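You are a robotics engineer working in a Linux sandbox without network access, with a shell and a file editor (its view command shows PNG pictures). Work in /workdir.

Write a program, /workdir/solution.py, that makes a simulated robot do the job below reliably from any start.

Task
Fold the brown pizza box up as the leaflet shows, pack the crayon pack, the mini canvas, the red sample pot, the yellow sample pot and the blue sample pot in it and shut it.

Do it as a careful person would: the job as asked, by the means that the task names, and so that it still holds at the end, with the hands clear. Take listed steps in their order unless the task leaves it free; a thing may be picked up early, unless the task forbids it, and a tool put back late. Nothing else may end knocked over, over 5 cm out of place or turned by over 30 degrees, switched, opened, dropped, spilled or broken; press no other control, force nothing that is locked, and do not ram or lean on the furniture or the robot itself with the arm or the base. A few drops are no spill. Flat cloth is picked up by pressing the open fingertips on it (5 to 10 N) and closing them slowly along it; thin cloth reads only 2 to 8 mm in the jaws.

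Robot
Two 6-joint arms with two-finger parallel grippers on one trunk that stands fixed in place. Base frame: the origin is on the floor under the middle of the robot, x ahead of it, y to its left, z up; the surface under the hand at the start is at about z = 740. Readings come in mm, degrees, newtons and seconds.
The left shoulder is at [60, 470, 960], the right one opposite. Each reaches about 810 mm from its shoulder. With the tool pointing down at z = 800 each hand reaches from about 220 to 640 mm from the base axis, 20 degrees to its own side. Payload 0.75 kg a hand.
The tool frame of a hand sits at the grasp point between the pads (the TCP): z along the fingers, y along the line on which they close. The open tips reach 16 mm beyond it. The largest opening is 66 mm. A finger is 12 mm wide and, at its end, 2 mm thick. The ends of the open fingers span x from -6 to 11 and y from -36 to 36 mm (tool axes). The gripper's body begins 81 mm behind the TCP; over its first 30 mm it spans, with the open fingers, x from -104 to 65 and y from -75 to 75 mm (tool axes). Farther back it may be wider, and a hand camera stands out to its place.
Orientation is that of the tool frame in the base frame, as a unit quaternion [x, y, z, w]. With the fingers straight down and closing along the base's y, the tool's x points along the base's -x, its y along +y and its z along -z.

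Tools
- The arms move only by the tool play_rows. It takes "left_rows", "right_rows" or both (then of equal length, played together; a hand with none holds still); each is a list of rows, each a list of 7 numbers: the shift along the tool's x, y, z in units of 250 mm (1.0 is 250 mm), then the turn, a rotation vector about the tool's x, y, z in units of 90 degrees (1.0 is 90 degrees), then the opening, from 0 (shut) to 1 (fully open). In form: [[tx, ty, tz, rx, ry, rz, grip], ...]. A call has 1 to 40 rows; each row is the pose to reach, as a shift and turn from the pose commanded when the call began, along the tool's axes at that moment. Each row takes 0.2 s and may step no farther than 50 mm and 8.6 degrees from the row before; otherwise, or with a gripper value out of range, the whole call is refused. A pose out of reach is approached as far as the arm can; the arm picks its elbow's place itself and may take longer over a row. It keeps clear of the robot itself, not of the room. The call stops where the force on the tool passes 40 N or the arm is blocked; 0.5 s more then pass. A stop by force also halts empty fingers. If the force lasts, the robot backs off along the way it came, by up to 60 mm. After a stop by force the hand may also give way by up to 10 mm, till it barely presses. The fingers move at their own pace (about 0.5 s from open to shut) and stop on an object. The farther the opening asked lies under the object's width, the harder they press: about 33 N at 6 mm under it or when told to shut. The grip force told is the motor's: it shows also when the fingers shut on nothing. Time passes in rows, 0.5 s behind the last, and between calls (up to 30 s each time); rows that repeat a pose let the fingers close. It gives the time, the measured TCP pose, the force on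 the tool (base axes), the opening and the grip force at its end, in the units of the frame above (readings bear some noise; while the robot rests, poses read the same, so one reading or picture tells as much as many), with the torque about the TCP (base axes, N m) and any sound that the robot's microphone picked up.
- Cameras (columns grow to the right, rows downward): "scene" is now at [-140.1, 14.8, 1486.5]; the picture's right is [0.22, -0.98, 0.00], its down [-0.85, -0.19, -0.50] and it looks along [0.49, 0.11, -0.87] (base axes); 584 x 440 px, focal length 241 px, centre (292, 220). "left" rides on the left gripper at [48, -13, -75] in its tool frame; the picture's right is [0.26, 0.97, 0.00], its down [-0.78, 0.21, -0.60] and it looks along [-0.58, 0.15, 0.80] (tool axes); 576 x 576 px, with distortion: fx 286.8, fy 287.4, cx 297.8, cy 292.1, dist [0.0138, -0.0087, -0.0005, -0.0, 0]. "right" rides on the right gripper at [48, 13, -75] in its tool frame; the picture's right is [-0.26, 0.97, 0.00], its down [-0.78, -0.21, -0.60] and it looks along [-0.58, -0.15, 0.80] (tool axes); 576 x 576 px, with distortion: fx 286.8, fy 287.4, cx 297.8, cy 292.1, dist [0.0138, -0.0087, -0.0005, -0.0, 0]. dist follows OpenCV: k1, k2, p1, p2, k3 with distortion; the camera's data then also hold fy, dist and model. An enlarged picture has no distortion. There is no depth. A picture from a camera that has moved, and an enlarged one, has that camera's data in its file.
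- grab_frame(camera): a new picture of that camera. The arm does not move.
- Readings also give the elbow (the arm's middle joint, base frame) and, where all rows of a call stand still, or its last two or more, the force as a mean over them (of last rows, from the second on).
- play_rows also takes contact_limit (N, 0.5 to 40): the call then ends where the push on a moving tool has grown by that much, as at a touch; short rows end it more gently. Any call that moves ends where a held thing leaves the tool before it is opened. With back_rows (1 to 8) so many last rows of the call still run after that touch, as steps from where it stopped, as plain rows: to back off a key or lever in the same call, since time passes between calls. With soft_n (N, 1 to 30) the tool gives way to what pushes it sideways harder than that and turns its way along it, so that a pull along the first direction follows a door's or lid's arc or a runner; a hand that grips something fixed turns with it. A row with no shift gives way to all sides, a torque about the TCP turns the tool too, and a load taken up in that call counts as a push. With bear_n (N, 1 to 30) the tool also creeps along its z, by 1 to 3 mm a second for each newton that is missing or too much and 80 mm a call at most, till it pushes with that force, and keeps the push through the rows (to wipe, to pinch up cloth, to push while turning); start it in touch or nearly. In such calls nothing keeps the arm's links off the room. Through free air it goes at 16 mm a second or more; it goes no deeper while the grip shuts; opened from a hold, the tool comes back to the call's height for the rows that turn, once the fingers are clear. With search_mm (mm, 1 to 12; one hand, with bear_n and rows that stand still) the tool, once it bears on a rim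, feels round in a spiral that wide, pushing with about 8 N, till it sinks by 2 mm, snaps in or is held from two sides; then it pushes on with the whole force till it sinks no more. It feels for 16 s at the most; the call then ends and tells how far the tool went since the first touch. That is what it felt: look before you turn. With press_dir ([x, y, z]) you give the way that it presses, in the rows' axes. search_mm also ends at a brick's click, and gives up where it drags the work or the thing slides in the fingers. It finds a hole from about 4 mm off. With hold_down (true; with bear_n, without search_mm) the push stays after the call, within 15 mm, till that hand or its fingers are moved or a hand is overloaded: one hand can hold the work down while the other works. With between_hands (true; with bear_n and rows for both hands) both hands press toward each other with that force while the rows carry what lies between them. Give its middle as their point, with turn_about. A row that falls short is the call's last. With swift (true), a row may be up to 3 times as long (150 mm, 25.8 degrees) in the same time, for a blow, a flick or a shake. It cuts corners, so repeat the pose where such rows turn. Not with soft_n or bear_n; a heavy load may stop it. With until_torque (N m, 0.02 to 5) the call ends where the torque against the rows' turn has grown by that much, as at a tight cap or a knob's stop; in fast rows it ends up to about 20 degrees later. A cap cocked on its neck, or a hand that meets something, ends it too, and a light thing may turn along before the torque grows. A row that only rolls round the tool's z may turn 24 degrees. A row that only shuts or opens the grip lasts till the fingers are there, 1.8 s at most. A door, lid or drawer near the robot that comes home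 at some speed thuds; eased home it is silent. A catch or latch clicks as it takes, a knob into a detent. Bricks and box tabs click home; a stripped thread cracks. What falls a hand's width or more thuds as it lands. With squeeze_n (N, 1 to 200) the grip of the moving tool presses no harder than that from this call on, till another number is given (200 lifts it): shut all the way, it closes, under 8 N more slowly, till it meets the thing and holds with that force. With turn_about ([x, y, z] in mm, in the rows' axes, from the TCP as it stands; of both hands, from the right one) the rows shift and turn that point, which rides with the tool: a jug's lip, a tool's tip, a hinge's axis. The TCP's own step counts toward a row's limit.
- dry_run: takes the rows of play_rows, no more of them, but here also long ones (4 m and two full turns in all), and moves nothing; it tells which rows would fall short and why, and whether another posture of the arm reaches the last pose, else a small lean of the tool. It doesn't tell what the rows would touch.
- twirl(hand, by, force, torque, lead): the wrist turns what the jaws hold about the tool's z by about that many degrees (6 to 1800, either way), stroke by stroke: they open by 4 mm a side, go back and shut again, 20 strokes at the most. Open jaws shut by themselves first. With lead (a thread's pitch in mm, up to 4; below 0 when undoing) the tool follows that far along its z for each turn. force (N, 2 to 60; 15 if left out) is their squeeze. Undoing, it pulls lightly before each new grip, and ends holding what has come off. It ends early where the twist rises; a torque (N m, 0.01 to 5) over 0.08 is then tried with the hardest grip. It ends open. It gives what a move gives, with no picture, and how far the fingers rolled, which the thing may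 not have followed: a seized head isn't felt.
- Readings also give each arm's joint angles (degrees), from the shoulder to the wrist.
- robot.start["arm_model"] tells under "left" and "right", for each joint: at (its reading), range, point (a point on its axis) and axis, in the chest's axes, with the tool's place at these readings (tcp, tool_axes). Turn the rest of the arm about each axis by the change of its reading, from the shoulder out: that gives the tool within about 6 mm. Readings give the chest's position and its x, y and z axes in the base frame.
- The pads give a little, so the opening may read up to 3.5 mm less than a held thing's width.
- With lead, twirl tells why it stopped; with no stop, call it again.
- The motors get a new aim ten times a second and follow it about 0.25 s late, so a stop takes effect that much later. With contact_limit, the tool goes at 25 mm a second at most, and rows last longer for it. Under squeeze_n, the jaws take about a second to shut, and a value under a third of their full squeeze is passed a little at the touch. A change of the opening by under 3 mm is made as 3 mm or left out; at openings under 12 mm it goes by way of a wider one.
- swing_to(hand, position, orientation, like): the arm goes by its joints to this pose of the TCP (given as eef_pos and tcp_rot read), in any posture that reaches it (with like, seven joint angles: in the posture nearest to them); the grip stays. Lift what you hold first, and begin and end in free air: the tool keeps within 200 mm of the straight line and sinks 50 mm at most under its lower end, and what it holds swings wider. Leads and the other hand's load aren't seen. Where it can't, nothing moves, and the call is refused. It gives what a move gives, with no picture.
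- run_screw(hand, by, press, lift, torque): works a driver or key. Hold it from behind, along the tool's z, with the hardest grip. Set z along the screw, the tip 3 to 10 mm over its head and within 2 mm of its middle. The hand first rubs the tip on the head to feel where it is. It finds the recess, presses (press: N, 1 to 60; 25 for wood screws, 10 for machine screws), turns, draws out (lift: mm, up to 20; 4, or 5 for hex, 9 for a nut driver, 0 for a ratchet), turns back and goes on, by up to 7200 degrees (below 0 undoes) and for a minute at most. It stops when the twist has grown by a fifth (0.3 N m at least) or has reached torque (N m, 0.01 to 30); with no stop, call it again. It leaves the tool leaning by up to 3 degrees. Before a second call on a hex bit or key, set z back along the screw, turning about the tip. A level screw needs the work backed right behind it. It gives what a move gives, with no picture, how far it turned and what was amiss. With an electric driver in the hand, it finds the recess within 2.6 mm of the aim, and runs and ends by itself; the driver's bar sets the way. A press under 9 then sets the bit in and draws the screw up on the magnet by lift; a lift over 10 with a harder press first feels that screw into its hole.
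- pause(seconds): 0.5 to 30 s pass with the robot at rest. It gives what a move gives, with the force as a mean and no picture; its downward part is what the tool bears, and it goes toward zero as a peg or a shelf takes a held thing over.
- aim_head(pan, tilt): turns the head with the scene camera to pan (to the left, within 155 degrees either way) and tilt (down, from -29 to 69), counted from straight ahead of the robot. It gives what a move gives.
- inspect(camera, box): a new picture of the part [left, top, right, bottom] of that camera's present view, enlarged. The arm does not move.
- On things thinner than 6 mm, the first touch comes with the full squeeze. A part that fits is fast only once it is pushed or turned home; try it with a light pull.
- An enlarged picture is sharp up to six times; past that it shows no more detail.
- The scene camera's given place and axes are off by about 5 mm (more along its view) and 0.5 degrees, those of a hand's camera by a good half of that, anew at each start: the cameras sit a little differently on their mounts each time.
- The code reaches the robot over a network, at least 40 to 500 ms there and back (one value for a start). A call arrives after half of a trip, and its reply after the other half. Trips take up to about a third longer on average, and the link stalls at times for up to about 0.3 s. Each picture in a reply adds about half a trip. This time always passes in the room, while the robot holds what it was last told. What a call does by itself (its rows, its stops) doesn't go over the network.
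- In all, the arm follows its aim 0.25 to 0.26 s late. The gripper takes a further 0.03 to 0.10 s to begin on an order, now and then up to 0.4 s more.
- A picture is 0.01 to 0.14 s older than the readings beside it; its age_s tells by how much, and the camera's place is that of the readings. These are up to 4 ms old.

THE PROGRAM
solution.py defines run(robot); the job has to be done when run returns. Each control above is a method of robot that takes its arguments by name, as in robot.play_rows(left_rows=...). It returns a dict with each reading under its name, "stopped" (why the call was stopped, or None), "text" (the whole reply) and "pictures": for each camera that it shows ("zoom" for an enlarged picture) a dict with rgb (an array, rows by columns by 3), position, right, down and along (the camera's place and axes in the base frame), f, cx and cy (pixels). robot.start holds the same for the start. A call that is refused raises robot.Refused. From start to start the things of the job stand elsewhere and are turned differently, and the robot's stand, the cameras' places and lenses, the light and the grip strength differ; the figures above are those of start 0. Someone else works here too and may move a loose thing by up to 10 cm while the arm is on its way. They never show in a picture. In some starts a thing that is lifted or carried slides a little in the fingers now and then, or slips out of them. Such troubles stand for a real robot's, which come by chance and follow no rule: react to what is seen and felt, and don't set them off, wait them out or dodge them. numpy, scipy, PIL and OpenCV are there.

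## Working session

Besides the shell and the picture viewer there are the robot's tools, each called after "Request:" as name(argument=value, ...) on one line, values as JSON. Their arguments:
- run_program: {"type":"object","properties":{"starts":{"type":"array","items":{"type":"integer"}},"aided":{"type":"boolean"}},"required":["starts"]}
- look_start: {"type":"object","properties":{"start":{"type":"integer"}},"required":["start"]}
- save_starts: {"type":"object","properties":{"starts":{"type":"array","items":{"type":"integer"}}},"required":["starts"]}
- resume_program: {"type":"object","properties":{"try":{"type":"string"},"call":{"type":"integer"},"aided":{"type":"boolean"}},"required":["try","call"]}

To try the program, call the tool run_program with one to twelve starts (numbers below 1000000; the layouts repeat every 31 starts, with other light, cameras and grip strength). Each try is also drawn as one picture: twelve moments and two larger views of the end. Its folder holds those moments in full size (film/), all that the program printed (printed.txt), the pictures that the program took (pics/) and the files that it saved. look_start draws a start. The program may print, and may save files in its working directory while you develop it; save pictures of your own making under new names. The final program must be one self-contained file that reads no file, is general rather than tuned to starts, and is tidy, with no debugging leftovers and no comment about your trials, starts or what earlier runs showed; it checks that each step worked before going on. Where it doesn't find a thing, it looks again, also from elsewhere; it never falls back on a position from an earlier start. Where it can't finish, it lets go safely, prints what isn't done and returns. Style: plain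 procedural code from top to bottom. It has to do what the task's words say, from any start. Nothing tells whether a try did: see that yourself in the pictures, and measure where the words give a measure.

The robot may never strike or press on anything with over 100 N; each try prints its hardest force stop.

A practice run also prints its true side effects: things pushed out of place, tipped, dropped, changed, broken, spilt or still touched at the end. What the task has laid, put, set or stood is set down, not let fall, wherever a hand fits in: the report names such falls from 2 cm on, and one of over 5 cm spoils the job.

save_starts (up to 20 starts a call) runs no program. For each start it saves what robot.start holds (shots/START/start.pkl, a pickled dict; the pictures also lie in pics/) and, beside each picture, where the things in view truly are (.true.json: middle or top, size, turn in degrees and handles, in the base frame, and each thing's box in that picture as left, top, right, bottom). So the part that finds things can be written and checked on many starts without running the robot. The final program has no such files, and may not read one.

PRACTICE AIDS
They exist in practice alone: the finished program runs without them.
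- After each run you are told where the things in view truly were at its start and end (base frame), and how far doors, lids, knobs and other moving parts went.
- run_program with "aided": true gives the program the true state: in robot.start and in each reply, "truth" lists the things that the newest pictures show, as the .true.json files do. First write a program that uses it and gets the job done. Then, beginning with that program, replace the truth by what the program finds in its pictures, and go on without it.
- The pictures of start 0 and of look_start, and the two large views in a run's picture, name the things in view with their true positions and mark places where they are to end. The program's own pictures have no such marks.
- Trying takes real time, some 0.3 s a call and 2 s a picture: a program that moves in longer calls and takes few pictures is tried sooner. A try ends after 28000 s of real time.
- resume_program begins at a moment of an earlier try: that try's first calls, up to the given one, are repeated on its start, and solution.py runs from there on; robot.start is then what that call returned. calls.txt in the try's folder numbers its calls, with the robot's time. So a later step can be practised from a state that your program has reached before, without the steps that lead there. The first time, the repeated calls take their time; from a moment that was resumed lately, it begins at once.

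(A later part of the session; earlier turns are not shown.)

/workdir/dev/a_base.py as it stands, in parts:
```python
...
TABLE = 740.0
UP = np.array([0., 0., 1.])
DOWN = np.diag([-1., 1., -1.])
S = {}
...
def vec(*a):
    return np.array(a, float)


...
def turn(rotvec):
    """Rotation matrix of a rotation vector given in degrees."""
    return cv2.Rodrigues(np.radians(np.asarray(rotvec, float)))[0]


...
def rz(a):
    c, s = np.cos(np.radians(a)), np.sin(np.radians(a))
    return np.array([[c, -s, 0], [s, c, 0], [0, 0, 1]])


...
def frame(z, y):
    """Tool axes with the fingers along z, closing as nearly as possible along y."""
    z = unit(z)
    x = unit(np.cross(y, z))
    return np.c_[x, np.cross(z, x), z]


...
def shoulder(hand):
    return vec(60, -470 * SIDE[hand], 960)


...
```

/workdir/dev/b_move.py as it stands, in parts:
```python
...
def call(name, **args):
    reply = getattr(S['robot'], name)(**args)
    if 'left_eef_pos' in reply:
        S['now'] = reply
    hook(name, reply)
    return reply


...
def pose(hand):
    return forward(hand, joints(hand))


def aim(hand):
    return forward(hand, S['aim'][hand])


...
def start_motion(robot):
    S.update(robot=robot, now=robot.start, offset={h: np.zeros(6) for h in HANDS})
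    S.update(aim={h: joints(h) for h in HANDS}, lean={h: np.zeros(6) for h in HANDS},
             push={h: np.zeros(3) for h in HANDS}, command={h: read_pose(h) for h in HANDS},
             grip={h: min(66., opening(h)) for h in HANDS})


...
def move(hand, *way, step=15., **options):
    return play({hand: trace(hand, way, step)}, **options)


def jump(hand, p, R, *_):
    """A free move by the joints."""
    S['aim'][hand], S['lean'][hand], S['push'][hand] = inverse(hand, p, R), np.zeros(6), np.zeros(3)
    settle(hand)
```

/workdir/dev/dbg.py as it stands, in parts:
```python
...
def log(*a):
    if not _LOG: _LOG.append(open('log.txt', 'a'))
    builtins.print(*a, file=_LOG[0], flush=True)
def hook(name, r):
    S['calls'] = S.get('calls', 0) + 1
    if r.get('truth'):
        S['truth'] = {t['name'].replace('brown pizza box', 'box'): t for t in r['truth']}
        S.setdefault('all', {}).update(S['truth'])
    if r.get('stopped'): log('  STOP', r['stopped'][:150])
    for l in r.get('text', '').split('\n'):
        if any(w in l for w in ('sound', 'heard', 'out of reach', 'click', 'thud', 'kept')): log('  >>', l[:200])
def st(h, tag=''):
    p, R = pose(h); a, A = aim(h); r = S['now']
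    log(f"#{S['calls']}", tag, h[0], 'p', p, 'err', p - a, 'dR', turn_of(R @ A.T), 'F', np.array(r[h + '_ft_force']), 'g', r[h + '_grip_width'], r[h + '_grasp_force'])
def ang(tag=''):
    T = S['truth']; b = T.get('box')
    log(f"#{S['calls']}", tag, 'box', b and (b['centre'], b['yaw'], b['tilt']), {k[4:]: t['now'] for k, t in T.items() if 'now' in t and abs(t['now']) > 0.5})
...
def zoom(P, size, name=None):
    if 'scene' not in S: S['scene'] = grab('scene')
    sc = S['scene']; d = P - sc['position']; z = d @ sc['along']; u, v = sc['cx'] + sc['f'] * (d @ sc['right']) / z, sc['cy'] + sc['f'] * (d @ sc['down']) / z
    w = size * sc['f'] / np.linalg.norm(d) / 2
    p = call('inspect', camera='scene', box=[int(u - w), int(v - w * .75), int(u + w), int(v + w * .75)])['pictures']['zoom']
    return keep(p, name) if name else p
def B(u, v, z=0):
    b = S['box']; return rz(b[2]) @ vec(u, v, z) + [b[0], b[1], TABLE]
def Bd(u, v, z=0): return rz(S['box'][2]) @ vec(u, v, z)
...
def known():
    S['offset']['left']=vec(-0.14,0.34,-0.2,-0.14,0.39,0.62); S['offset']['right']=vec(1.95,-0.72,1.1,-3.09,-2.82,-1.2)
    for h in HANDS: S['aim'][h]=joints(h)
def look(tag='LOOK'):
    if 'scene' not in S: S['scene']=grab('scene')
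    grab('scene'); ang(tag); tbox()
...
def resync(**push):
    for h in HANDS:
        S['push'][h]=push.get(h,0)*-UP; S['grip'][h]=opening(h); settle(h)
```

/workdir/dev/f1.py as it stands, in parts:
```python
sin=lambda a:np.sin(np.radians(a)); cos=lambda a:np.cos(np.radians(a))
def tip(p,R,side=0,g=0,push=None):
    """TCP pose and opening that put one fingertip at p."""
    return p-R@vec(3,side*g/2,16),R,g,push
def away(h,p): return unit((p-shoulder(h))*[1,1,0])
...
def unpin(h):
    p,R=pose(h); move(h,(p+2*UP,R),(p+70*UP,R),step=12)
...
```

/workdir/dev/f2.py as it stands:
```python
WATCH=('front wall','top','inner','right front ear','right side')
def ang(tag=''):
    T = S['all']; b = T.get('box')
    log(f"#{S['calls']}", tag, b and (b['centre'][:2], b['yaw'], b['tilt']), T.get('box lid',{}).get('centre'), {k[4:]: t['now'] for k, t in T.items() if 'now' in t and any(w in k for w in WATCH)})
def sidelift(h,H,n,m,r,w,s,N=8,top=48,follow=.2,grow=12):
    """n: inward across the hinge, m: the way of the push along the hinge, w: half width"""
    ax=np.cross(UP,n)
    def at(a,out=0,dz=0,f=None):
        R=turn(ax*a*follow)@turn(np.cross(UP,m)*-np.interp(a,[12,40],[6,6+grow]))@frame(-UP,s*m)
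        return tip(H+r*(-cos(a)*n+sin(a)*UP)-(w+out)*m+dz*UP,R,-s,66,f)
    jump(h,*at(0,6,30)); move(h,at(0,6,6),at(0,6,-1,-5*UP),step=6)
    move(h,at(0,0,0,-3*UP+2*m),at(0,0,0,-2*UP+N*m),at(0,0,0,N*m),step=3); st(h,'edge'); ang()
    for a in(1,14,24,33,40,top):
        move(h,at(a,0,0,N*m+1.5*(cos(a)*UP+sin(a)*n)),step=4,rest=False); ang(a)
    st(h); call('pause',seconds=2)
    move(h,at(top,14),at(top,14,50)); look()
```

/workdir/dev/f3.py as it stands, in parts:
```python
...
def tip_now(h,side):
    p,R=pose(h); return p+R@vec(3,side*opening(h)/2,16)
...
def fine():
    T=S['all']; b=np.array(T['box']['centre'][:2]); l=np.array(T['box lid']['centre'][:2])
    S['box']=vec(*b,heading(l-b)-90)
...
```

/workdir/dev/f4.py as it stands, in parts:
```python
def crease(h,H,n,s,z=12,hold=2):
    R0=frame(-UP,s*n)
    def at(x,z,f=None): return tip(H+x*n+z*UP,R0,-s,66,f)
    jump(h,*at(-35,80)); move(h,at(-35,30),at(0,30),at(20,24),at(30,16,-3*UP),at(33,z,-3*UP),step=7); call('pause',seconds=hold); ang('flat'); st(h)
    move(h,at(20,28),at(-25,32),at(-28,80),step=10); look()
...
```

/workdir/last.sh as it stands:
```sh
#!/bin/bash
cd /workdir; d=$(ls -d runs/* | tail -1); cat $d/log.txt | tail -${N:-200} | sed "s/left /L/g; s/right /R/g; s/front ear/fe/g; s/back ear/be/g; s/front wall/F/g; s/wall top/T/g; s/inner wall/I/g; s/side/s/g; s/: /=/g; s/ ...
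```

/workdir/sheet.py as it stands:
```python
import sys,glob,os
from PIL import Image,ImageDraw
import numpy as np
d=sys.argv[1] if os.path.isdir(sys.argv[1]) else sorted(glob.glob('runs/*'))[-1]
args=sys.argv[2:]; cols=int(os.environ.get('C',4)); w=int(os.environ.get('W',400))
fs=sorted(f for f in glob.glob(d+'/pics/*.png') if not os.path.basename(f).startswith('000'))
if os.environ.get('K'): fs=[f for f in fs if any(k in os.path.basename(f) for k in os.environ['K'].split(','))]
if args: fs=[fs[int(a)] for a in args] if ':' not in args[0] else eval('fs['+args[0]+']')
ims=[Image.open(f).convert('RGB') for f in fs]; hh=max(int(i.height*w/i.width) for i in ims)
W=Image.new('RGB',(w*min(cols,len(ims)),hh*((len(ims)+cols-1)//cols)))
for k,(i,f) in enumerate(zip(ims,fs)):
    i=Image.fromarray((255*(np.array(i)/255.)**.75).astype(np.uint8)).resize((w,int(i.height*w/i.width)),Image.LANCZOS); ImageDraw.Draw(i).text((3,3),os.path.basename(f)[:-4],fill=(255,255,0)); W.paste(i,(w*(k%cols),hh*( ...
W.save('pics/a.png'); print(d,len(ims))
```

```bash
cd /workdir; for r in 046 047 050; do echo "== $r"; sed -n '/^def run/,$p' runs/${r}_start1/solution.py; cut -c1-220 runs/${r}_start1/log.txt | grep -v " p \[" | tail -14;  done
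```

```text
== 046
def run(robot):
    start_motion(robot); hook('',robot.start); known(); resync(); look()
    jump('left',vec(400,330,900),DOWN)
    drag('right',B(0,-122),at=(0,-20)); unpin('right')
    pin('right',B(0,168),force=22,tilt=30); look()
    h='left'
    raise_flap(h,B(-87.5,250),Bd(1,0),44,-1,Bd(0,-1),5,125,name='left lid wing')
    raise_flap(h,B(87.5,250),Bd(-1,0),44,1,Bd(0,-1),15,125,name='right lid wing')
    raise_flap(h,B(0,328.8),Bd(0,-1),44.4,-1,Bd(1,0),0,125,name='lid flap')
    zoom(B(0,200),450)
#5 LOOK ([379.0, 95.0], -8.0, 0) {'back wall': 0.3}
== 047
def run(robot):
    start_motion(robot); hook('',robot.start); known(); resync(); look()
    jump('left',vec(400,330,900),DOWN)
    jump('right',vec(380,-200,900),DOWN); drag('left',B(0,-122),at=(0,130)); jump('left',vec(400,330,900),DOWN)
    pin('right',B(0,168),force=22,tilt=30); look()
    h='left'
    raise_flap(h,B(-87.5,250),Bd(1,0),44,-1,Bd(0,-1),5,125,name='left lid wing')
    raise_flap(h,B(87.5,250),Bd(-1,0),44,1,Bd(0,-1),15,125,name='right lid wing')
    raise_flap(h,B(0,328.8),Bd(0,-1),44.4,-1,Bd(1,0),0,125,name='lid flap')
    zoom(B(0,200),450)
#38 lift ([359.0, -28.0], -12.0, 0) {'back wall': -0.1, 'lid': 0.1, 'left lid wing': 0.4, 'lid flap': 0.0, 'right lid wing': 0.4}
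#40 LOOK ([359.0, -28.0], -12.0, 0) {'back wall': -0.1, 'lid': 0.1, 'left lid wing': 0.4, 'lid flap': 0.0, 'right lid wing': 0.4}
#42 over ([359.0, -28.0], -12.0, 0) {'back wall': -0.1, 'lid': 0.1, 'left lid wing': 0.4, 'lid flap': 0.0, 'right lid wing': 0.4}
#44 LOOK ([359.0, -28.0], -12.0, 0) {'back wall': -0.1, 'lid': 0.1, 'left lid wing': 0.4, 'lid flap': 0.0, 'right lid wing': 0.4}
#48 lift ([360.0, -27.0], -11.0, 0) {'back wall': -0.1, 'lid': 0.2, 'left lid wing': 0.4, 'lid flap': 0.0, 'right lid wing': 42.6}
#50 over ([360.0, -27.0], -11.0, 0) {'back wall': -0.1, 'lid': 0.2, 'left lid wing': 0.4, 'lid flap': 0.0, 'right lid wing': 114.7}
#52 LOOK ([360.0, -27.0], -11.0, 0) {'back wall': -0.1, 'lid': 0.2, 'left lid wing': 0.4, 'lid flap': 0.0, 'right lid wing': 63.6}
#56 lift ([360.0, -27.0], -11.0, 0) {'back wall': -0.1, 'lid': 0.2, 'left lid wing': 0.4, 'lid flap': 0.0, 'right lid wing': 63.6}
#58 LOOK ([360.0, -27.0], -11.0, 0) {'back wall': -0.1, 'lid': 0.2, 'left lid wing': 0.4, 'lid flap': 0.0, 'right lid wing': 63.6}
#62 lift ([359.0, -27.0], -11.0, 0) {'back wall': -0.1, 'lid': 0.2, 'left lid wing': 0.5, 'lid flap': 12.0, 'right lid wing': 63.6}
#64 LOOK ([359.0, -27.0], -11.0, 0) {'back wall': -0.1, 'lid': 0.2, 'left lid wing': 0.5, 'lid flap': 12.0, 'right lid wing': 63.6}
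#68 lift ([359.0, -27.0], -11.0, 0) {'back wall': -0.1, 'lid': 0.2, 'left lid wing': 0.5, 'lid flap': 49.2, 'right lid wing': 63.6}
#70 over ([359.0, -27.0], -11.0, 0) {'back wall': -0.1, 'lid': 0.2, 'left lid wing': 0.5, 'lid flap': 117.0, 'right lid wing': 63.6}
#72 LOOK ([359.0, -27.0], -11.0, 0) {'back wall': -0.1, 'lid': 0.2, 'left lid wing': 0.5, 'lid flap': 65.0, 'right lid wing': 63.6}
== 050
def run(robot):
    start_motion(robot); hook('',robot.start); known(); resync(right=22); look(); fine()
    h='left'
    fold(h,B(-87.5,215),Bd(1,0),44,-1,Bd(0,-1),0,125,name='left lid wing'); fine()
    H=B(0,328.8); n=Bd(0,-1); s=-1; R0=frame(-UP,s*n); r=32
    def at(x,z,f=None): return tip(H+x*n+z*UP,R0,-s,66,f)
    jump(h,*at(-35,80)); move(h,at(-35,30),at(0,30),at(20,24),at(30,12,-3*UP),at(33,4,-6*UP),step=7); call('pause',seconds=3); ang('flat'); st(h)
    move(h,at(20,28),at(-25,32),at(-28,80),step=10); look(); zoom(B(0,200),450)
#5 LOOK ([359.0, -27.0], -11.0, 0) {'back wall': -0.1, 'lid flap': 65.0, 'lid': 0.2, 'right back ear': 89.0, 'left back ear': 87.4, 'right lid wing': 63.6, 'left lid wing': 0.5}
feel [-4.7 -1.8] [-0.1 -1.1] [ 0.7 -1.7] [ 1.4 -1.4] [ 2. -2.]
#12 lift ([360.0, -28.0], -12.0, 0) {'back wall': -0.1, 'lid flap': 65.0, 'lid': 0.2, 'right back ear': 89.0, 'left back ear': 87.4, 'right lid wing': 63.6, 'left lid wing': 7.6}
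radius -2.358826959185585
#14 LOOK ([360.0, -28.0], -12.0, 0) {'back wall': -0.1, 'lid flap': 65.0, 'lid': 0.2, 'right back ear': 89.0, 'left back ear': 87.4, 'right lid wing': 63.6, 'left lid wing': 7.6}
feel [-5.2 -1.9] [ 2.4 -0.5] [ 3.6 -0.9] [ 3.3 -1.7]
#20 lift ([360.0, -29.0], -12.0, 0) {'back wall': -0.1, 'lid flap': 65.0, 'lid': 0.2, 'right back ear': 89.0, 'left back ear': 87.4, 'right lid wing': 63.5, 'left lid wing': 45.5}
radius -1.3695123123562212
#25 over ([360.0, -29.0], -12.0, 0) {'back wall': -0.2, 'lid flap': 65.0, 'lid': 0.2, 'right back ear': 88.9, 'left back ear': 87.4, 'right lid wing': 63.5, 'left lid wing': 118.8}
#27 LOOK ([360.0, -29.0], -12.0, 0) {'back wall': -0.2, 'lid flap': 65.0, 'lid': 0.2, 'right back ear': 88.9, 'left back ear': 87.4, 'right lid wing': 63.5, 'left lid wing': 68.9}
#30 flat ([360.0, -29.0], -12.0, 0) {'back wall': -0.1, 'lid flap': 172.0, 'lid': 0.1, 'right back ear': 88.9, 'left back ear': 87.4, 'right lid wing': 63.5, 'left lid wing': 68.9}
#32 LOOK ([360.0, -29.0], -12.0, 0) {'back wall': -0.1, 'lid flap': 99.7, 'lid': 0.2, 'right back ear': 88.9, 'left back ear': 87.4, 'right lid wing': 63.5, 'left lid wing': 68.9}
```

```bash
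cd /workdir; cat > dev/f5.py <<'EOF'
SPOTS={'crayon pack':(-24,-31,50),'mini canvas':(-32,35,51),'red sample pot':(52,-38,34),'yellow sample pot':(56,12,34),'blue sample pot':(28,45,34)}
def pack():
    h='right'
    for name,(u,v,w) in SPOTS.items():
        look(); fine(); t=S['all'][name]; c=vec(*t['centre'][:2],TABLE); r=away(h,c); far=np.linalg.norm((c-shoulder(h))[:2])
        tilt=float(np.clip((far-540)*.4,0,35))
        a=r if 'pot' in name else rz(t['yaw'])@vec(0,1,0)
        a=a*np.sign(a@r); b=Bd(1,0)
        def tool(a): return frame(sin(tilt)*a-cos(tilt)*UP,np.cross(UP,a))
        R=tool(a); jump(h,*tip(c+90*UP,R,0,66)); move(h,tip(c+50*UP,R,0,66),tip(c+6*UP,R,0,66),step=10); move(h,tip(c+6*UP,R,0,0),squeeze_n=12); st(h,name)
        z=tip_now(h,0)[2]-TABLE
        move(h,tip(c+90*UP,R,0,0)); Q=tool(b); g=B(u,v); move(h,tip(g+90*UP,Q,0,0),step=25); st(h); move(h,tip(g+30*UP,Q,0,0),tip(g+(z+1.6)*UP,Q,0,0),step=8); st(h)
        move(h,tip(g+(z+1.6)*UP,Q,0,w+7)); move(h,tip(g+100*UP,Q,0,w+7)); look(); t=S['all'][name]; log(name,rz(-S['box'][2])@(vec(*t['centre'])-B(0,0)),t['yaw'],t.get('tilt'))
    zoom(B(0,0),300)
EOF
cat > dev/e24.py <<'EOF'
WATCH=('lid','back wall')
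def run(robot):
    start_motion(robot); hook('',robot.start); known(); resync(right=22); look(); fine()
    crease('left',B(-87.5,265),Bd(1,0),-1); crease('left',B(87.5,265),Bd(-1,0),1,z=10)
    jump('left',vec(400,330,900),DOWN); unpin('right'); pack()
EOF
./mk.sh dev/a_base.py dev/b_move.py dev/dbg.py dev/f1.py dev/f2.py dev/f3.py dev/f4.py dev/f5.py dev/e24.py
```

```text
(no output)
```

Request:
resume_program(try="runs/050_start1", call=443, aided=true)

```text
start 1: the program ran to its end; ended at 976 s after 67 calls; force stops 0; side effects: none; picture: runs/067_start1/film.png
truly, at the start (base frame, mm): brown pizza box middle [380.0, 59.0, 741.0], turned -8.0 degrees; crayon pack middle [418.0, -220.0, 748.0], turned -6.0 degrees; brown pizza box inside top [380.0, 60.0, 742.0], turned -8.0 degrees; mini canvas middle [317.0, -277.0, 748.0], turned -21.0 degrees; red sample pot middle [566.0, -125.0, 749.0], turned -114.0 degrees; yellow sample pot middle [537.0, -236.0, 749.0], turned -144.0 degrees; blue sample pot middle [608.0, -263.0, 749.0], turned -45.0 degrees; brown pizza box front wall middle [362.0, -61.0, 741.0], turned to -0.0 degrees (shut 90.0, open 0.0); brown pizza box left side middle [264.0, 76.0, 741.0], turned to -0.0 degrees (shut 90.0, open 0.0); brown pizza box wall top middle [358.0, -89.0, 741.0], turned to -0.0 degrees (shut 90.0, open 0.0); brown pizza box left front ear middle [246.0, -44.0, 741.0], turned to -0.0 degrees (shut 90.0, open 0.0); brown pizza box right side middle [495.0, 42.0, 741.0], turned to 0.0 degrees (shut 90.0, open 0.0); brown pizza box inner wall middle [354.0, -116.0, 741.0], turned to -0.0 degrees (shut 90.0, open 0.0); brown pizza box back wall middle [397.0, 178.0, 741.0], turned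 to -0.0 degrees (shut 90.0, open 0.0); brown pizza box right front ear middle [477.0, -78.0, 741.0], turned to -0.0 degrees (shut 90.0, open 0.0); brown pizza box left back ear middle [282.0, 195.0, 741.0], turned to 0.0 degrees (shut 90.0, open 0.0)
truly, at the end (base frame, mm): brown pizza box middle [360.0, -29.0, 741.0], turned -12.0 degrees; crayon pack middle [330.0, -54.0, 750.0], turned -102.0 degrees; brown pizza box inside top [360.0, -27.0, 742.0], turned -12.0 degrees; mini canvas middle [336.0, 12.0, 750.0], turned -102.0 degrees; red sample pot middle [406.0, -79.0, 751.0], turned -160.0 degrees; yellow sample pot middle [421.0, -32.0, 751.0], turned 179.0 degrees; blue sample pot middle [404.0, 8.0, 751.0], turned -78.0 degrees; brown pizza box right back ear middle [442.0, 49.0, 767.0], turned to 88.9 degrees (shut 90.0, open 0.0); brown pizza box right side middle [449.0, -48.0, 767.0], turned to 89.3 degrees (shut 90.0, open 0.0); brown pizza box left back ear middle [317.0, 76.0, 767.0], turned to 87.3 degrees (shut 90.0, open 0.0); brown pizza box back wall middle [385.0, 89.0, 741.0], turned to 0.0 degrees (shut 90.0, open 0.0); brown pizza box lid flap middle [432.0, 302.0, 761.0], turned to 65.0 degrees (shut 90.0, open 0.0); brown pizza box wall top middle [340.0, -119.0, 793.0], turned to 90.9 degrees (shut 90.0, open 0.0); brown pizza box left side middle [270.0, -9.0, 767.0], turned to 89.3 degrees (shut 90.0, open 0.0); brown pizza box inner wall middle [341.0, -116.0, 767.0], turned to 88.3 degrees (shut 90.0, open 0.0); brown pizza box right front ear middle [401.0, -132.0, 767.0], turned to 89.6 degrees (shut 90.0, open 0.0)
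truly, parts that move: brown pizza box front wall turns from 90 (shut) to 0 (open) degrees: -0 at the start, -0 to 89.5 on the way, 89.5 at the end; brown pizza box left side turns from 90 (shut) to 0 (open) degrees: -0 at the start, -0 to 89.3 on the way, 89.3 at the end; brown pizza box wall top turns from 90 (shut) to 0 (open) degrees: -0 at the start, -0 to 90.9 on the way, 90.9 at the end; brown pizza box left front ear turns from 90 (shut) to 0 (open) degrees: -0 at the start, -0 to -0 on the way, -0 at the end; brown pizza box right side turns from 90 (shut) to 0 (open) degrees: 0 at the start, 0 to 89.3 on the way, 89.3 at the end; brown pizza box inner wall turns from 90 (shut) to 0 (open) degrees: -0 at the start, -0 to 88.3 on the way, 88.3 at the end; brown pizza box back wall turns from 90 (shut) to 0 (open) degrees: -0 at the start, -0.2 to -0 on the way, 0 at the end; brown pizza box right front ear turns from 90 (shut) to 0 (open) degrees: -0 at the start, -0 to 89.6 on the way, 89.6 at the end
```

```bash
cd /workdir; K=zoom C=2 W=584 ./last.sh | grep -v LOOK | cut -c1-250
```

```text
#8 flat ([360, -29.0], -12, 0) [410, 204, 741.0] {back wall=-0.1, lid=0.2, lid flap=65, Rlid wing=63.5, Llid wing=159.9}
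#8 l p [391.8 238.1 765.5] err [-3.4 0.5 -2.5] dR [ 0.2 0.6 -0.3] F [-1.5 0.1 0. ] g 66.0 1.1
#13 flat ([360, -29.0], -12, 0) [410, 204, 741.0] {back wall=-0.1, lid=0.2, lid flap=65, Rlid wing=163.3, Llid wing=90.3}
#13 l p [434.9 230.5 766.4] err [-1.9 1.8 0.4] dR [-0. 0. 0.] F [1.7 1.2 0.9] g 65.7 0.1
#21 crayon pack r p [ 418.9 -216. 762.7] err [0.6 1. 0.7] dR [ 0. -0.3 -0. ] F [-1.5 -0.3 -0.8] g 49.0 9.5
#23 r p [333. -55.7 846.6] err [ 0. -0.8 0.6] dR [-0.2 0. 0.3] F [-2.9 -4.2 -1. ] g 49.0 10.0
#24 r p [333. -56.2 764. ] err [ 0.1 -1.3 -0.3] dR [-0.2 0.2 -0.1] F [-0.5 -1.8 -1.3] g 49.0 9.7
crayon pack [-24.1 -30.7 10. ] -102.0 0
#31 mini canvas r p [ 317.7 -274.7 760.9] err [-0.3 -0.5 -1.1] dR [ 0.1 -0.2 0. ] F [1.1 0.8 0.6] g 50.5 10.2
#33 r p [339.7 9.7 848.3] err [ 0.8 -1.6 2.3] dR [ 0.1 -0.1 0.2] F [-4.2 -7.6 -0.7] g 50.5 9.3
#34 r p [339. 10.5 763. ] err [ 0.1 -0.8 0.5] dR [ 0. -0. -0.] F [-3.4 -5.7 0.8] g 50.5 9.9
mini canvas [-32. 35.1 10. ] -102.0 0
#41 red sample pot r p [ 561.2 -128.5 761.4] err [-0.6 -0.7 -0. ] dR [-0.1 0.1 0.2] F [ 0.5 1.5 -0.1] g 32.5 9.6
#43 r p [397. -77. 847.3] err [-0.8 -1. 1.9] dR [-0.1 -0.1 0.1] F [-2.9 -4.3 -0.2] g 32.5 9.7
#44 r p [397.7 -77.4 762.7] err [-0.1 -1.4 -0.3] dR [-0.5 0.2 0.3] F [-0.5 -2.8 1.2] g 32.5 9.6
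red sample pot [ 55.4 -39.3 11. ] -160.0 0
#51 yellow sample pot r p [ 540. -232.9 762.9] err [0.3 1.8 0.9] dR [-0. -0.3 0.1] F [4. 1.5 1.3] g 32.5 10.4
#53 r p [422.1 -29.9 851.1] err [ 1.9 -0.3 5.1] dR [ 0.3 -0.2 0.4] F [-0.3 -0.6 -0.1] g 32.5 9.8
#54 r p [420.7 -30. 765.7] err [ 0.5 -0.3 1.1] dR [ 0. -0. 0.2] F [0.2 0.2 0. ] g 32.5 10.5
yellow sample pot [60.3 9.7 11. ] 179.0 0
#61 blue sample pot r p [ 606.6 -263.4 764. ] err [0.6 0.4 1.9] dR [-0. -0.2 -0. ] F [-1.8 -0.4 -0.2] g 32.2 10.0
#63 r p [396.5 9.9 852.6] err [1.8 0.3 6.5] dR [ 0.2 -0.1 0.1] F [-1.9 -2.3 -0.1] g 32.2 9.8
#64 r p [396.8 10. 768.6] err [2.1 0.4 3. ] dR [ 0. -0.1 0. ] F [-3.6 -6.1 0.2] g 32.2 9.9
blue sample pot [35.3 45.3 11. ] -78.0 0
runs/067_start1 1
510 975.9 s inspect
```

```bash
cd /workdir; cat > dev/f6.py <<'EOF'
def lid_up():
    h='right'; R=frame(-UP,Bd(0,1))
    jump(h,*tip(B(0,-92.2,110),R,0,30)); move(h,tip(B(0,-92.2,70),R,0,30),tip(B(0,-92.2,30),R,0,30)); move(h,tip(B(0,-92.2,30),R,0,0),squeeze_n=200); move(h,tip(B(0,-92.2,30),R,0,0,-10*UP)); look(); fine()
    h='left'; H=B(0,94.6); n=Bd(0,-1); ax=np.cross(UP,n); m=Bd(1,0)
    R0=turn(ax*-28)@frame(-UP,-m); off=87.5
    def held(a,g,up=0): 
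        Q=turn(ax*a); return tip(H+Q@(-170*n-off*m+15*UP-up*R0[:,2]),Q@R0,0,g)
    jump(h,*held(0,50,80)); move(h,held(0,50,50),held(0,50)); move(h,held(0,0))
    move(h,*[held(a,0) for a in(10,20,30,40,50,60,70)]); call('pause',seconds=1); ang('up')
    move(h,*[held(a,0) for a in(60,50,40,30,24)]); move(h,held(24,50)); move(h,held(24,50,50)); ang('let go')
    R0=frame(-UP,-m)
    def at(x,z,t,f=None): return tip(H+x*n+z*UP,turn(ax*-t)@R0,0,0,f)
    def back(a): return at(-205*cos(a)-5*sin(a),205*sin(a)-5*cos(a),48)
    def lid(a,s,t=48): return at(s*sin(a)-3*cos(a),53+s*cos(a)+3*sin(a),t)
    jump(h,*at(-290,170,48)); move(h,at(-290,20,48),at(-205,20,48),back(20),back(30)); ang('under')
    p,R=aim('right'); move(h,back(50),back(70),back(86)); move(h,back(70),back(55),back(38),step=10); ang('set')
    move('right',(p,R,30)); move('right',(p+70*UP,R,30),(p+70*UP-70*Bd(0,1),R,0))
    R=frame(sin(45)*Bd(0,1)-cos(45)*UP,Bd(1,0)); move('right',tip(B(0,-130,80),R,0,66),tip(B(0,-115,35),R,0,66),tip(B(0,-100,35),R,0,66))
    move(h,back(55),back(70),back(86),lid(15,150))
    for a,s in ((30,140),(40,125),(50,110),(60,95),(67,85)):
        move(h,lid(a,s),step=8); ang(a)
    zoom(B(0,0,50),400)
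def tuck():
    T=S['all']; n=Bd(0,-1); ax=np.cross(UP,n); m=Bd(1,0); H=vec(*T['box front wall']['centre'][:2],TABLE)-189*n
    def cage(phi,s,d,t,up=0,f=None,g=66):
        e=cos(phi)*n+sin(phi)*UP; k=sin(phi)*n-cos(phi)*UP
        R=turn(ax*t)@frame(-UP,-n)
        return tip(H+53*UP+s*e+d*k+up*UP,R,-1,g,f)
    def left(x,z,t=48): return tip(H+x*n+z*UP,turn(ax*-t)@frame(-UP,-m))
    h='right'; p,R=aim(h); move(h,(p+45*n,R),(p+55*n+120*UP,R)); jump(h,*cage(23,215,27,2,60)); move(h,cage(23,215,27,2,30),cage(23,208,27,2),step=8); ang('cage'); zoom(B(0,0,50),400)
    move('left',left(40,110),left(-20,80),left(-15,38),left(-2,38),step=10); ang('behind')
    for w in((22,190,27,3),(21,172,27,4,0,-2*n),(16,172,27,9,0,-2*n),(13,172,26,11,0,-2*n-UP),(9,174,22,11,0,-n-2*UP),(7,196,18,10,0,-2*UP),(3,202,24,19,0,-2*UP),(-1.5,202,26,25,0,-4*UP)):
        move(h,cage(*w),step=5); ang(w[:2])
        if w[0] in(21,13,7): zoom(B(0,-40,50),300)
    p,R=pose(h); move(h,(p+15*UP,R),step=5); ang('up'); move(h,(p+100*UP+20*n,R)); ang('clear')
    move('left',left(3,38),step=2); ang('touch')
    for k in range(4): call('pause',seconds=5); ang()
    move('left',left(-30,38),left(-40,150)); look(); zoom(B(0,0,50),300)
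EOF
cat > dev/e25.py <<'EOF'
WATCH=('lid','back wall')
def run(robot):
    start_motion(robot); hook('',robot.start); known(); resync(); look(); S['box']=vec(360,-28.5,-12); lid_up(); tuck()
EOF
./mk.sh dev/a_base.py dev/b_move.py dev/dbg.py dev/f1.py dev/f2.py dev/f3.py dev/f6.py dev/e25.py
```

```text
(no output)
```

Request:
resume_program(try="runs/067_start1", call=510, aided=true)

```text
start 1: the program ran to its end; ended at 1102 s after 57 calls; force stops 0; side effects: none; picture: runs/068_start1/film.png
truly, at the start (base frame, mm): brown pizza box middle [380.0, 59.0, 741.0], turned -8.0 degrees; crayon pack middle [418.0, -220.0, 748.0], turned -6.0 degrees; brown pizza box inside top [380.0, 60.0, 742.0], turned -8.0 degrees; mini canvas middle [317.0, -277.0, 748.0], turned -21.0 degrees; red sample pot middle [566.0, -125.0, 749.0], turned -114.0 degrees; yellow sample pot middle [537.0, -236.0, 749.0], turned -144.0 degrees; blue sample pot middle [608.0, -263.0, 749.0], turned -45.0 degrees; brown pizza box front wall middle [362.0, -61.0, 741.0], turned to -0.0 degrees (shut 90.0, open 0.0); brown pizza box left side middle [264.0, 76.0, 741.0], turned to -0.0 degrees (shut 90.0, open 0.0); brown pizza box wall top middle [358.0, -89.0, 741.0], turned to -0.0 degrees (shut 90.0, open 0.0); brown pizza box left front ear middle [246.0, -44.0, 741.0], turned to -0.0 degrees (shut 90.0, open 0.0); brown pizza box right side middle [495.0, 42.0, 741.0], turned to 0.0 degrees (shut 90.0, open 0.0); brown pizza box inner wall middle [354.0, -116.0, 741.0], turned to -0.0 degrees (shut 90.0, open 0.0); brown pizza box back wall middle [397.0, 178.0, 741.0], turned to -0.0 degrees (shut 90.0, open 0.0); brown pizza box right front ear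 middle [477.0, -78.0, 741.0], turned to -0.0 degrees (shut 90.0, open 0.0); brown pizza box left back ear middle [282.0, 195.0, 741.0], turned to 0.0 degrees (shut 90.0, open 0.0)
truly, at the end (base frame, mm): brown pizza box middle [357.0, -34.0, 741.0], turned -12.0 degrees; crayon pack middle [327.0, -60.0, 750.0], turned -102.0 degrees; mini canvas middle [333.0, 7.0, 750.0], turned -102.0 degrees; brown pizza box lid flap middle [343.0, -97.0, 887.0], turned to 72.1 degrees (shut 90.0, open 0.0); brown pizza box wall top middle [337.0, -124.0, 793.0], turned to 94.9 degrees (shut 90.0, open 0.0); brown pizza box lid middle [363.0, -8.0, 846.0], turned to 60.0 degrees (shut 90.0, open 0.0); brown pizza box inner wall middle [338.0, -122.0, 767.0], turned to 84.3 degrees (shut 90.0, open 0.0); brown pizza box front wall middle [337.0, -127.0, 767.0], turned to 89.5 degrees (shut 90.0, open 0.0); brown pizza box right lid wing middle [444.0, -42.0, 832.0], turned to 91.9 degrees (shut 90.0, open 0.0); brown pizza box back wall middle [378.0, 61.0, 767.0], turned to 83.8 degrees (shut 90.0, open 0.0); brown pizza box left lid wing middle [274.0, -4.0, 832.0], turned to 89.6 degrees (shut 90.0, open 0.0); brown pizza box left front ear middle [277.0, -111.0, 767.0], turned to 89.6 degrees (shut 90.0, open 0.0); brown pizza box left back ear middle [315.0, 70.0, 767.0], turned to 89.3 degrees (shut 90.0, open 0.0); brown pizza box right side middle [446.0, -54.0, 767.0], turned to 89.6 degrees (shut 90.0, open 0.0); brown pizza box left side middle [268.0, -14.0, 767.0], turned to 89.6 degrees (shut 90.0, open 0.0); box leaflet middle [730.0, 80.0, 873.0], turned -90.0 degrees
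truly, parts that move: brown pizza box front wall turns from 90 (shut) to 0 (open) degrees: -0 at the start, -0 to 89.7 on the way, 89.5 at the end; brown pizza box left side turns from 90 (shut) to 0 (open) degrees: -0 at the start, -0 to 89.6 on the way, 89.6 at the end; brown pizza box wall top turns from 90 (shut) to 0 (open) degrees: -0 at the start, -0 to 94.9 on the way, 94.9 at the end; brown pizza box left front ear turns from 90 (shut) to 0 (open) degrees: -0 at the start, -0 to 89.6 on the way, 89.6 at the end; brown pizza box right side turns from 90 (shut) to 0 (open) degrees: 0 at the start, 0 to 89.6 on the way, 89.6 at the end; brown pizza box inner wall turns from 90 (shut) to 0 (open) degrees: -0 at the start, -0 to 89.2 on the way, 84.3 at the end; brown pizza box back wall turns from 90 (shut) to 0 (open) degrees: -0 at the start, -0.1 to 90.5 on the way, 83.8 at the end; brown pizza box right front ear turns from 90 (shut) to 0 (open) degrees: -0 at the start, -0 to -0 on the way, -0 at the end
```

```bash
cd /workdir; K=zoom C=3 W=500 ./last.sh | cut -c1-250
```

```text
#5 LOOK ([360, -29.0], -12, 0) None {back wall=0, lid flap=65.0}
#10 LOOK ([360, -26.0], -12, 0) [410, 204, 741.0] {back wall=0, lid flap=64.9, Llid wing=90.3, lid=-0.0}
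#15 up ([360, -27.0], -12, 0) [392, 118, 875.0] {back wall=0, lid flap=64.9, Llid wing=89.8, lid=6.1}
#18 let go ([360, -27.0], -12, 0) [409, 201, 779.0] {back wall=0, lid flap=64.9, Llid wing=89.7, lid=-1.9}
#20 under ([360, -27.0], -12, 0) [405, 183, 820.0] {back wall=0, lid flap=64.8, Llid wing=89.7, lid=1.2, Rlid wing=92.2}
#22 set ([360, -27.0], -12, 0) [403, 173, 833.0] {back wall=0, lid flap=64.8, Llid wing=89.7, lid=1.7, Rlid wing=92.1}
#27 30 ([361, -22.0], -12, 0) [371, 26, 872.0] {back wall=39.1, lid flap=64.8, Llid wing=89.6, lid=29.1, Rlid wing=92.1}
#28 40 ([361, -22.0], -12, 0) [369, 14, 864.0] {back wall=39.1, lid flap=64.8, Llid wing=89.6, lid=38.6, Rlid wing=92.1}
#29 50 ([361, -22.0], -12, 0) [367, 3, 853.0] {back wall=90.5, lid flap=64.7, Llid wing=89.6, lid=48.1, Rlid wing=92.1}
#30 60 ([361, -22.0], -12, 0) [365, -6, 841.0] {back wall=90.5, lid flap=64.6, Llid wing=89.6, lid=58.1, Rlid wing=92.1}
#31 67 ([361, -22.0], -12, 0) [364, -11, 831.0] {back wall=90.5, lid flap=64.6, Llid wing=89.6, lid=65, Rlid wing=92.1}
#35 cage ([361, -22.0], -12, 0) [363, -12, 829.0] {back wall=90.5, lid flap=64.6, Llid wing=89.6, lid=66.2, Rlid wing=92.1}
#37 behind ([360, -24.0], -12, 0) [363, -14, 830.0] {back wall=90.5, lid flap=64.6, Llid wing=89.6, lid=65.6, Rlid wing=92.1}
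#38 (22, 190) ([360, -24.0], -12, 0) [362, -15, 828.0] {back wall=90.5, lid flap=80.7, Llid wing=89.6, lid=67.3, Rlid wing=92.1}
#39 (21, 172) ([361, -25.0], -12, 0) [363, -14, 826.0] {back wall=89.2, lid flap=118.3, Llid wing=89.6, lid=69.8, Rlid wing=92.1}
#41 (16, 172) ([361, -25.0], -12, 0) [362, -17, 817.0] {back wall=89, lid flap=118.2, Llid wing=89.6, lid=75.7, Rlid wing=92.1}
#42 (13, 172) ([360, -25.0], -12, 0) [362, -18, 813.0] {back wall=88.9, lid flap=117.1, Llid wing=89.6, lid=78.6, Rlid wing=92.1}
#44 (9, 174) ([360, -25.0], -12, 0) [362, -18, 809.0] {back wall=87.6, lid flap=120, Llid wing=89.6, lid=82.4, Rlid wing=92.1}
#45 (7, 196) ([357, -39.0], -12, 0) [358, -35, 810.0] {back wall=90.5, lid flap=119.8, Llid wing=89.6, lid=79.1, Rlid wing=92.1}
#47 (3, 202) ([354, -47.0], -12, 0) [355, -41, 801.0] {back wall=87.4, lid flap=109, Llid wing=89.6, lid=87.5, Rlid wing=92.1}
#48 (-1.5, 202) ([354, -46.0], -12, 0) [356, -40, 802.0] {back wall=87.4, lid flap=123.9, Llid wing=89.6, lid=87.2, Rlid wing=92.1}
#49 up ([357, -34.0], -12, 0) [359, -26, 811.0] {back wall=86.9, lid flap=101.2, Llid wing=89.6, lid=81.4, Rlid wing=92.1}
#50 clear ([357, -34.0], -12, 0) [363, -8, 846.0] {back wall=83.9, lid flap=72.1, Llid wing=89.6, lid=60.1, Rlid wing=91.9}
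#51 touch ([357, -34.0], -12, 0) [363, -8, 846.0] {back wall=83.9, lid flap=72.1, Llid wing=89.6, lid=60.1, Rlid wing=91.9}
#52 ([357, -34.0], -12, 0) [363, -8, 846.0] {back wall=83.9, lid flap=72.1, Llid wing=89.6, lid=60.1, Rlid wing=91.9}
#53 ([357, -34.0], -12, 0) [363, -8, 846.0] {back wall=83.9, lid flap=72.1, Llid wing=89.6, lid=60.1, Rlid wing=91.9}
#54 ([357, -34.0], -12, 0) [363, -8, 846.0] {back wall=83.9, lid flap=72.1, Llid wing=89.6, lid=60.1, Rlid wing=91.9}
#55 ([357, -34.0], -12, 0) [363, -8, 846.0] {back wall=83.9, lid flap=72.1, Llid wing=89.6, lid=60.1, Rlid wing=91.9}
#57 LOOK ([357, -34.0], -12, 0) [363, -8, 846.0] {back wall=83.8, lid flap=72.1, Llid wing=89.6, lid=60, Rlid wing=91.9}
runs/068_start1 7
567 1102.4 s inspect
```

```bash
cd /workdir; ls; ls dev; ls runs | tail -5; cat mk.sh last.sh
```

```text
dev
last.sh
mk.sh
pics
runs
sheet.py
shots
solution.py
start0
stats.py
a_base.py
b_move.py
cal.pkl
dbg.py
dims.py
dry.py
e1.py
e10.py
e11.py
e12.py
e13.py
e14.py
e15.py
e16.py
e17.py
e18.py
e19.py
e2.py
e20.py
e21.py
e22.py
e23.py
e24.py
e25.py
e3.py
e4.py
e5.py
e6.py
e7.py
e8.py
e9.py
f1.py
f2.py
f3.py
f4.py
f5.py
f6.py
flat.py
kin.py
lib0.py
poses.npy
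rect.py
t1.py
t2.py
t3.py
t4.py
t5.py
t6.py
t7.py
t8.py
064_start1
065_start1
066_start1
067_start1
068_start1
#!/bin/bash
cd /workdir; cat "$@" > solution.py; python3 -c "import ast;ast.parse(open('/workdir/solution.py').read())"
#!/bin/bash
cd /workdir; d=$(ls -d runs/* | tail -1); cat $d/log.txt | tail -${N:-200} | sed "s/left /L/g; s/right /R/g; s/front ear/fe/g; s/back ear/be/g; s/front wall/F/g; s/wall top/T/g; s/inner wall/I/g; s/side/s/g; s/: /=/g; s/'//g; s/\.0,/,/g; s/  */ /g"; tail -3 $d/printed.txt | cut -c1-300; python3 sheet.py $d "$@" 2>/dev/null; tail -1 $d/calls.txt
```

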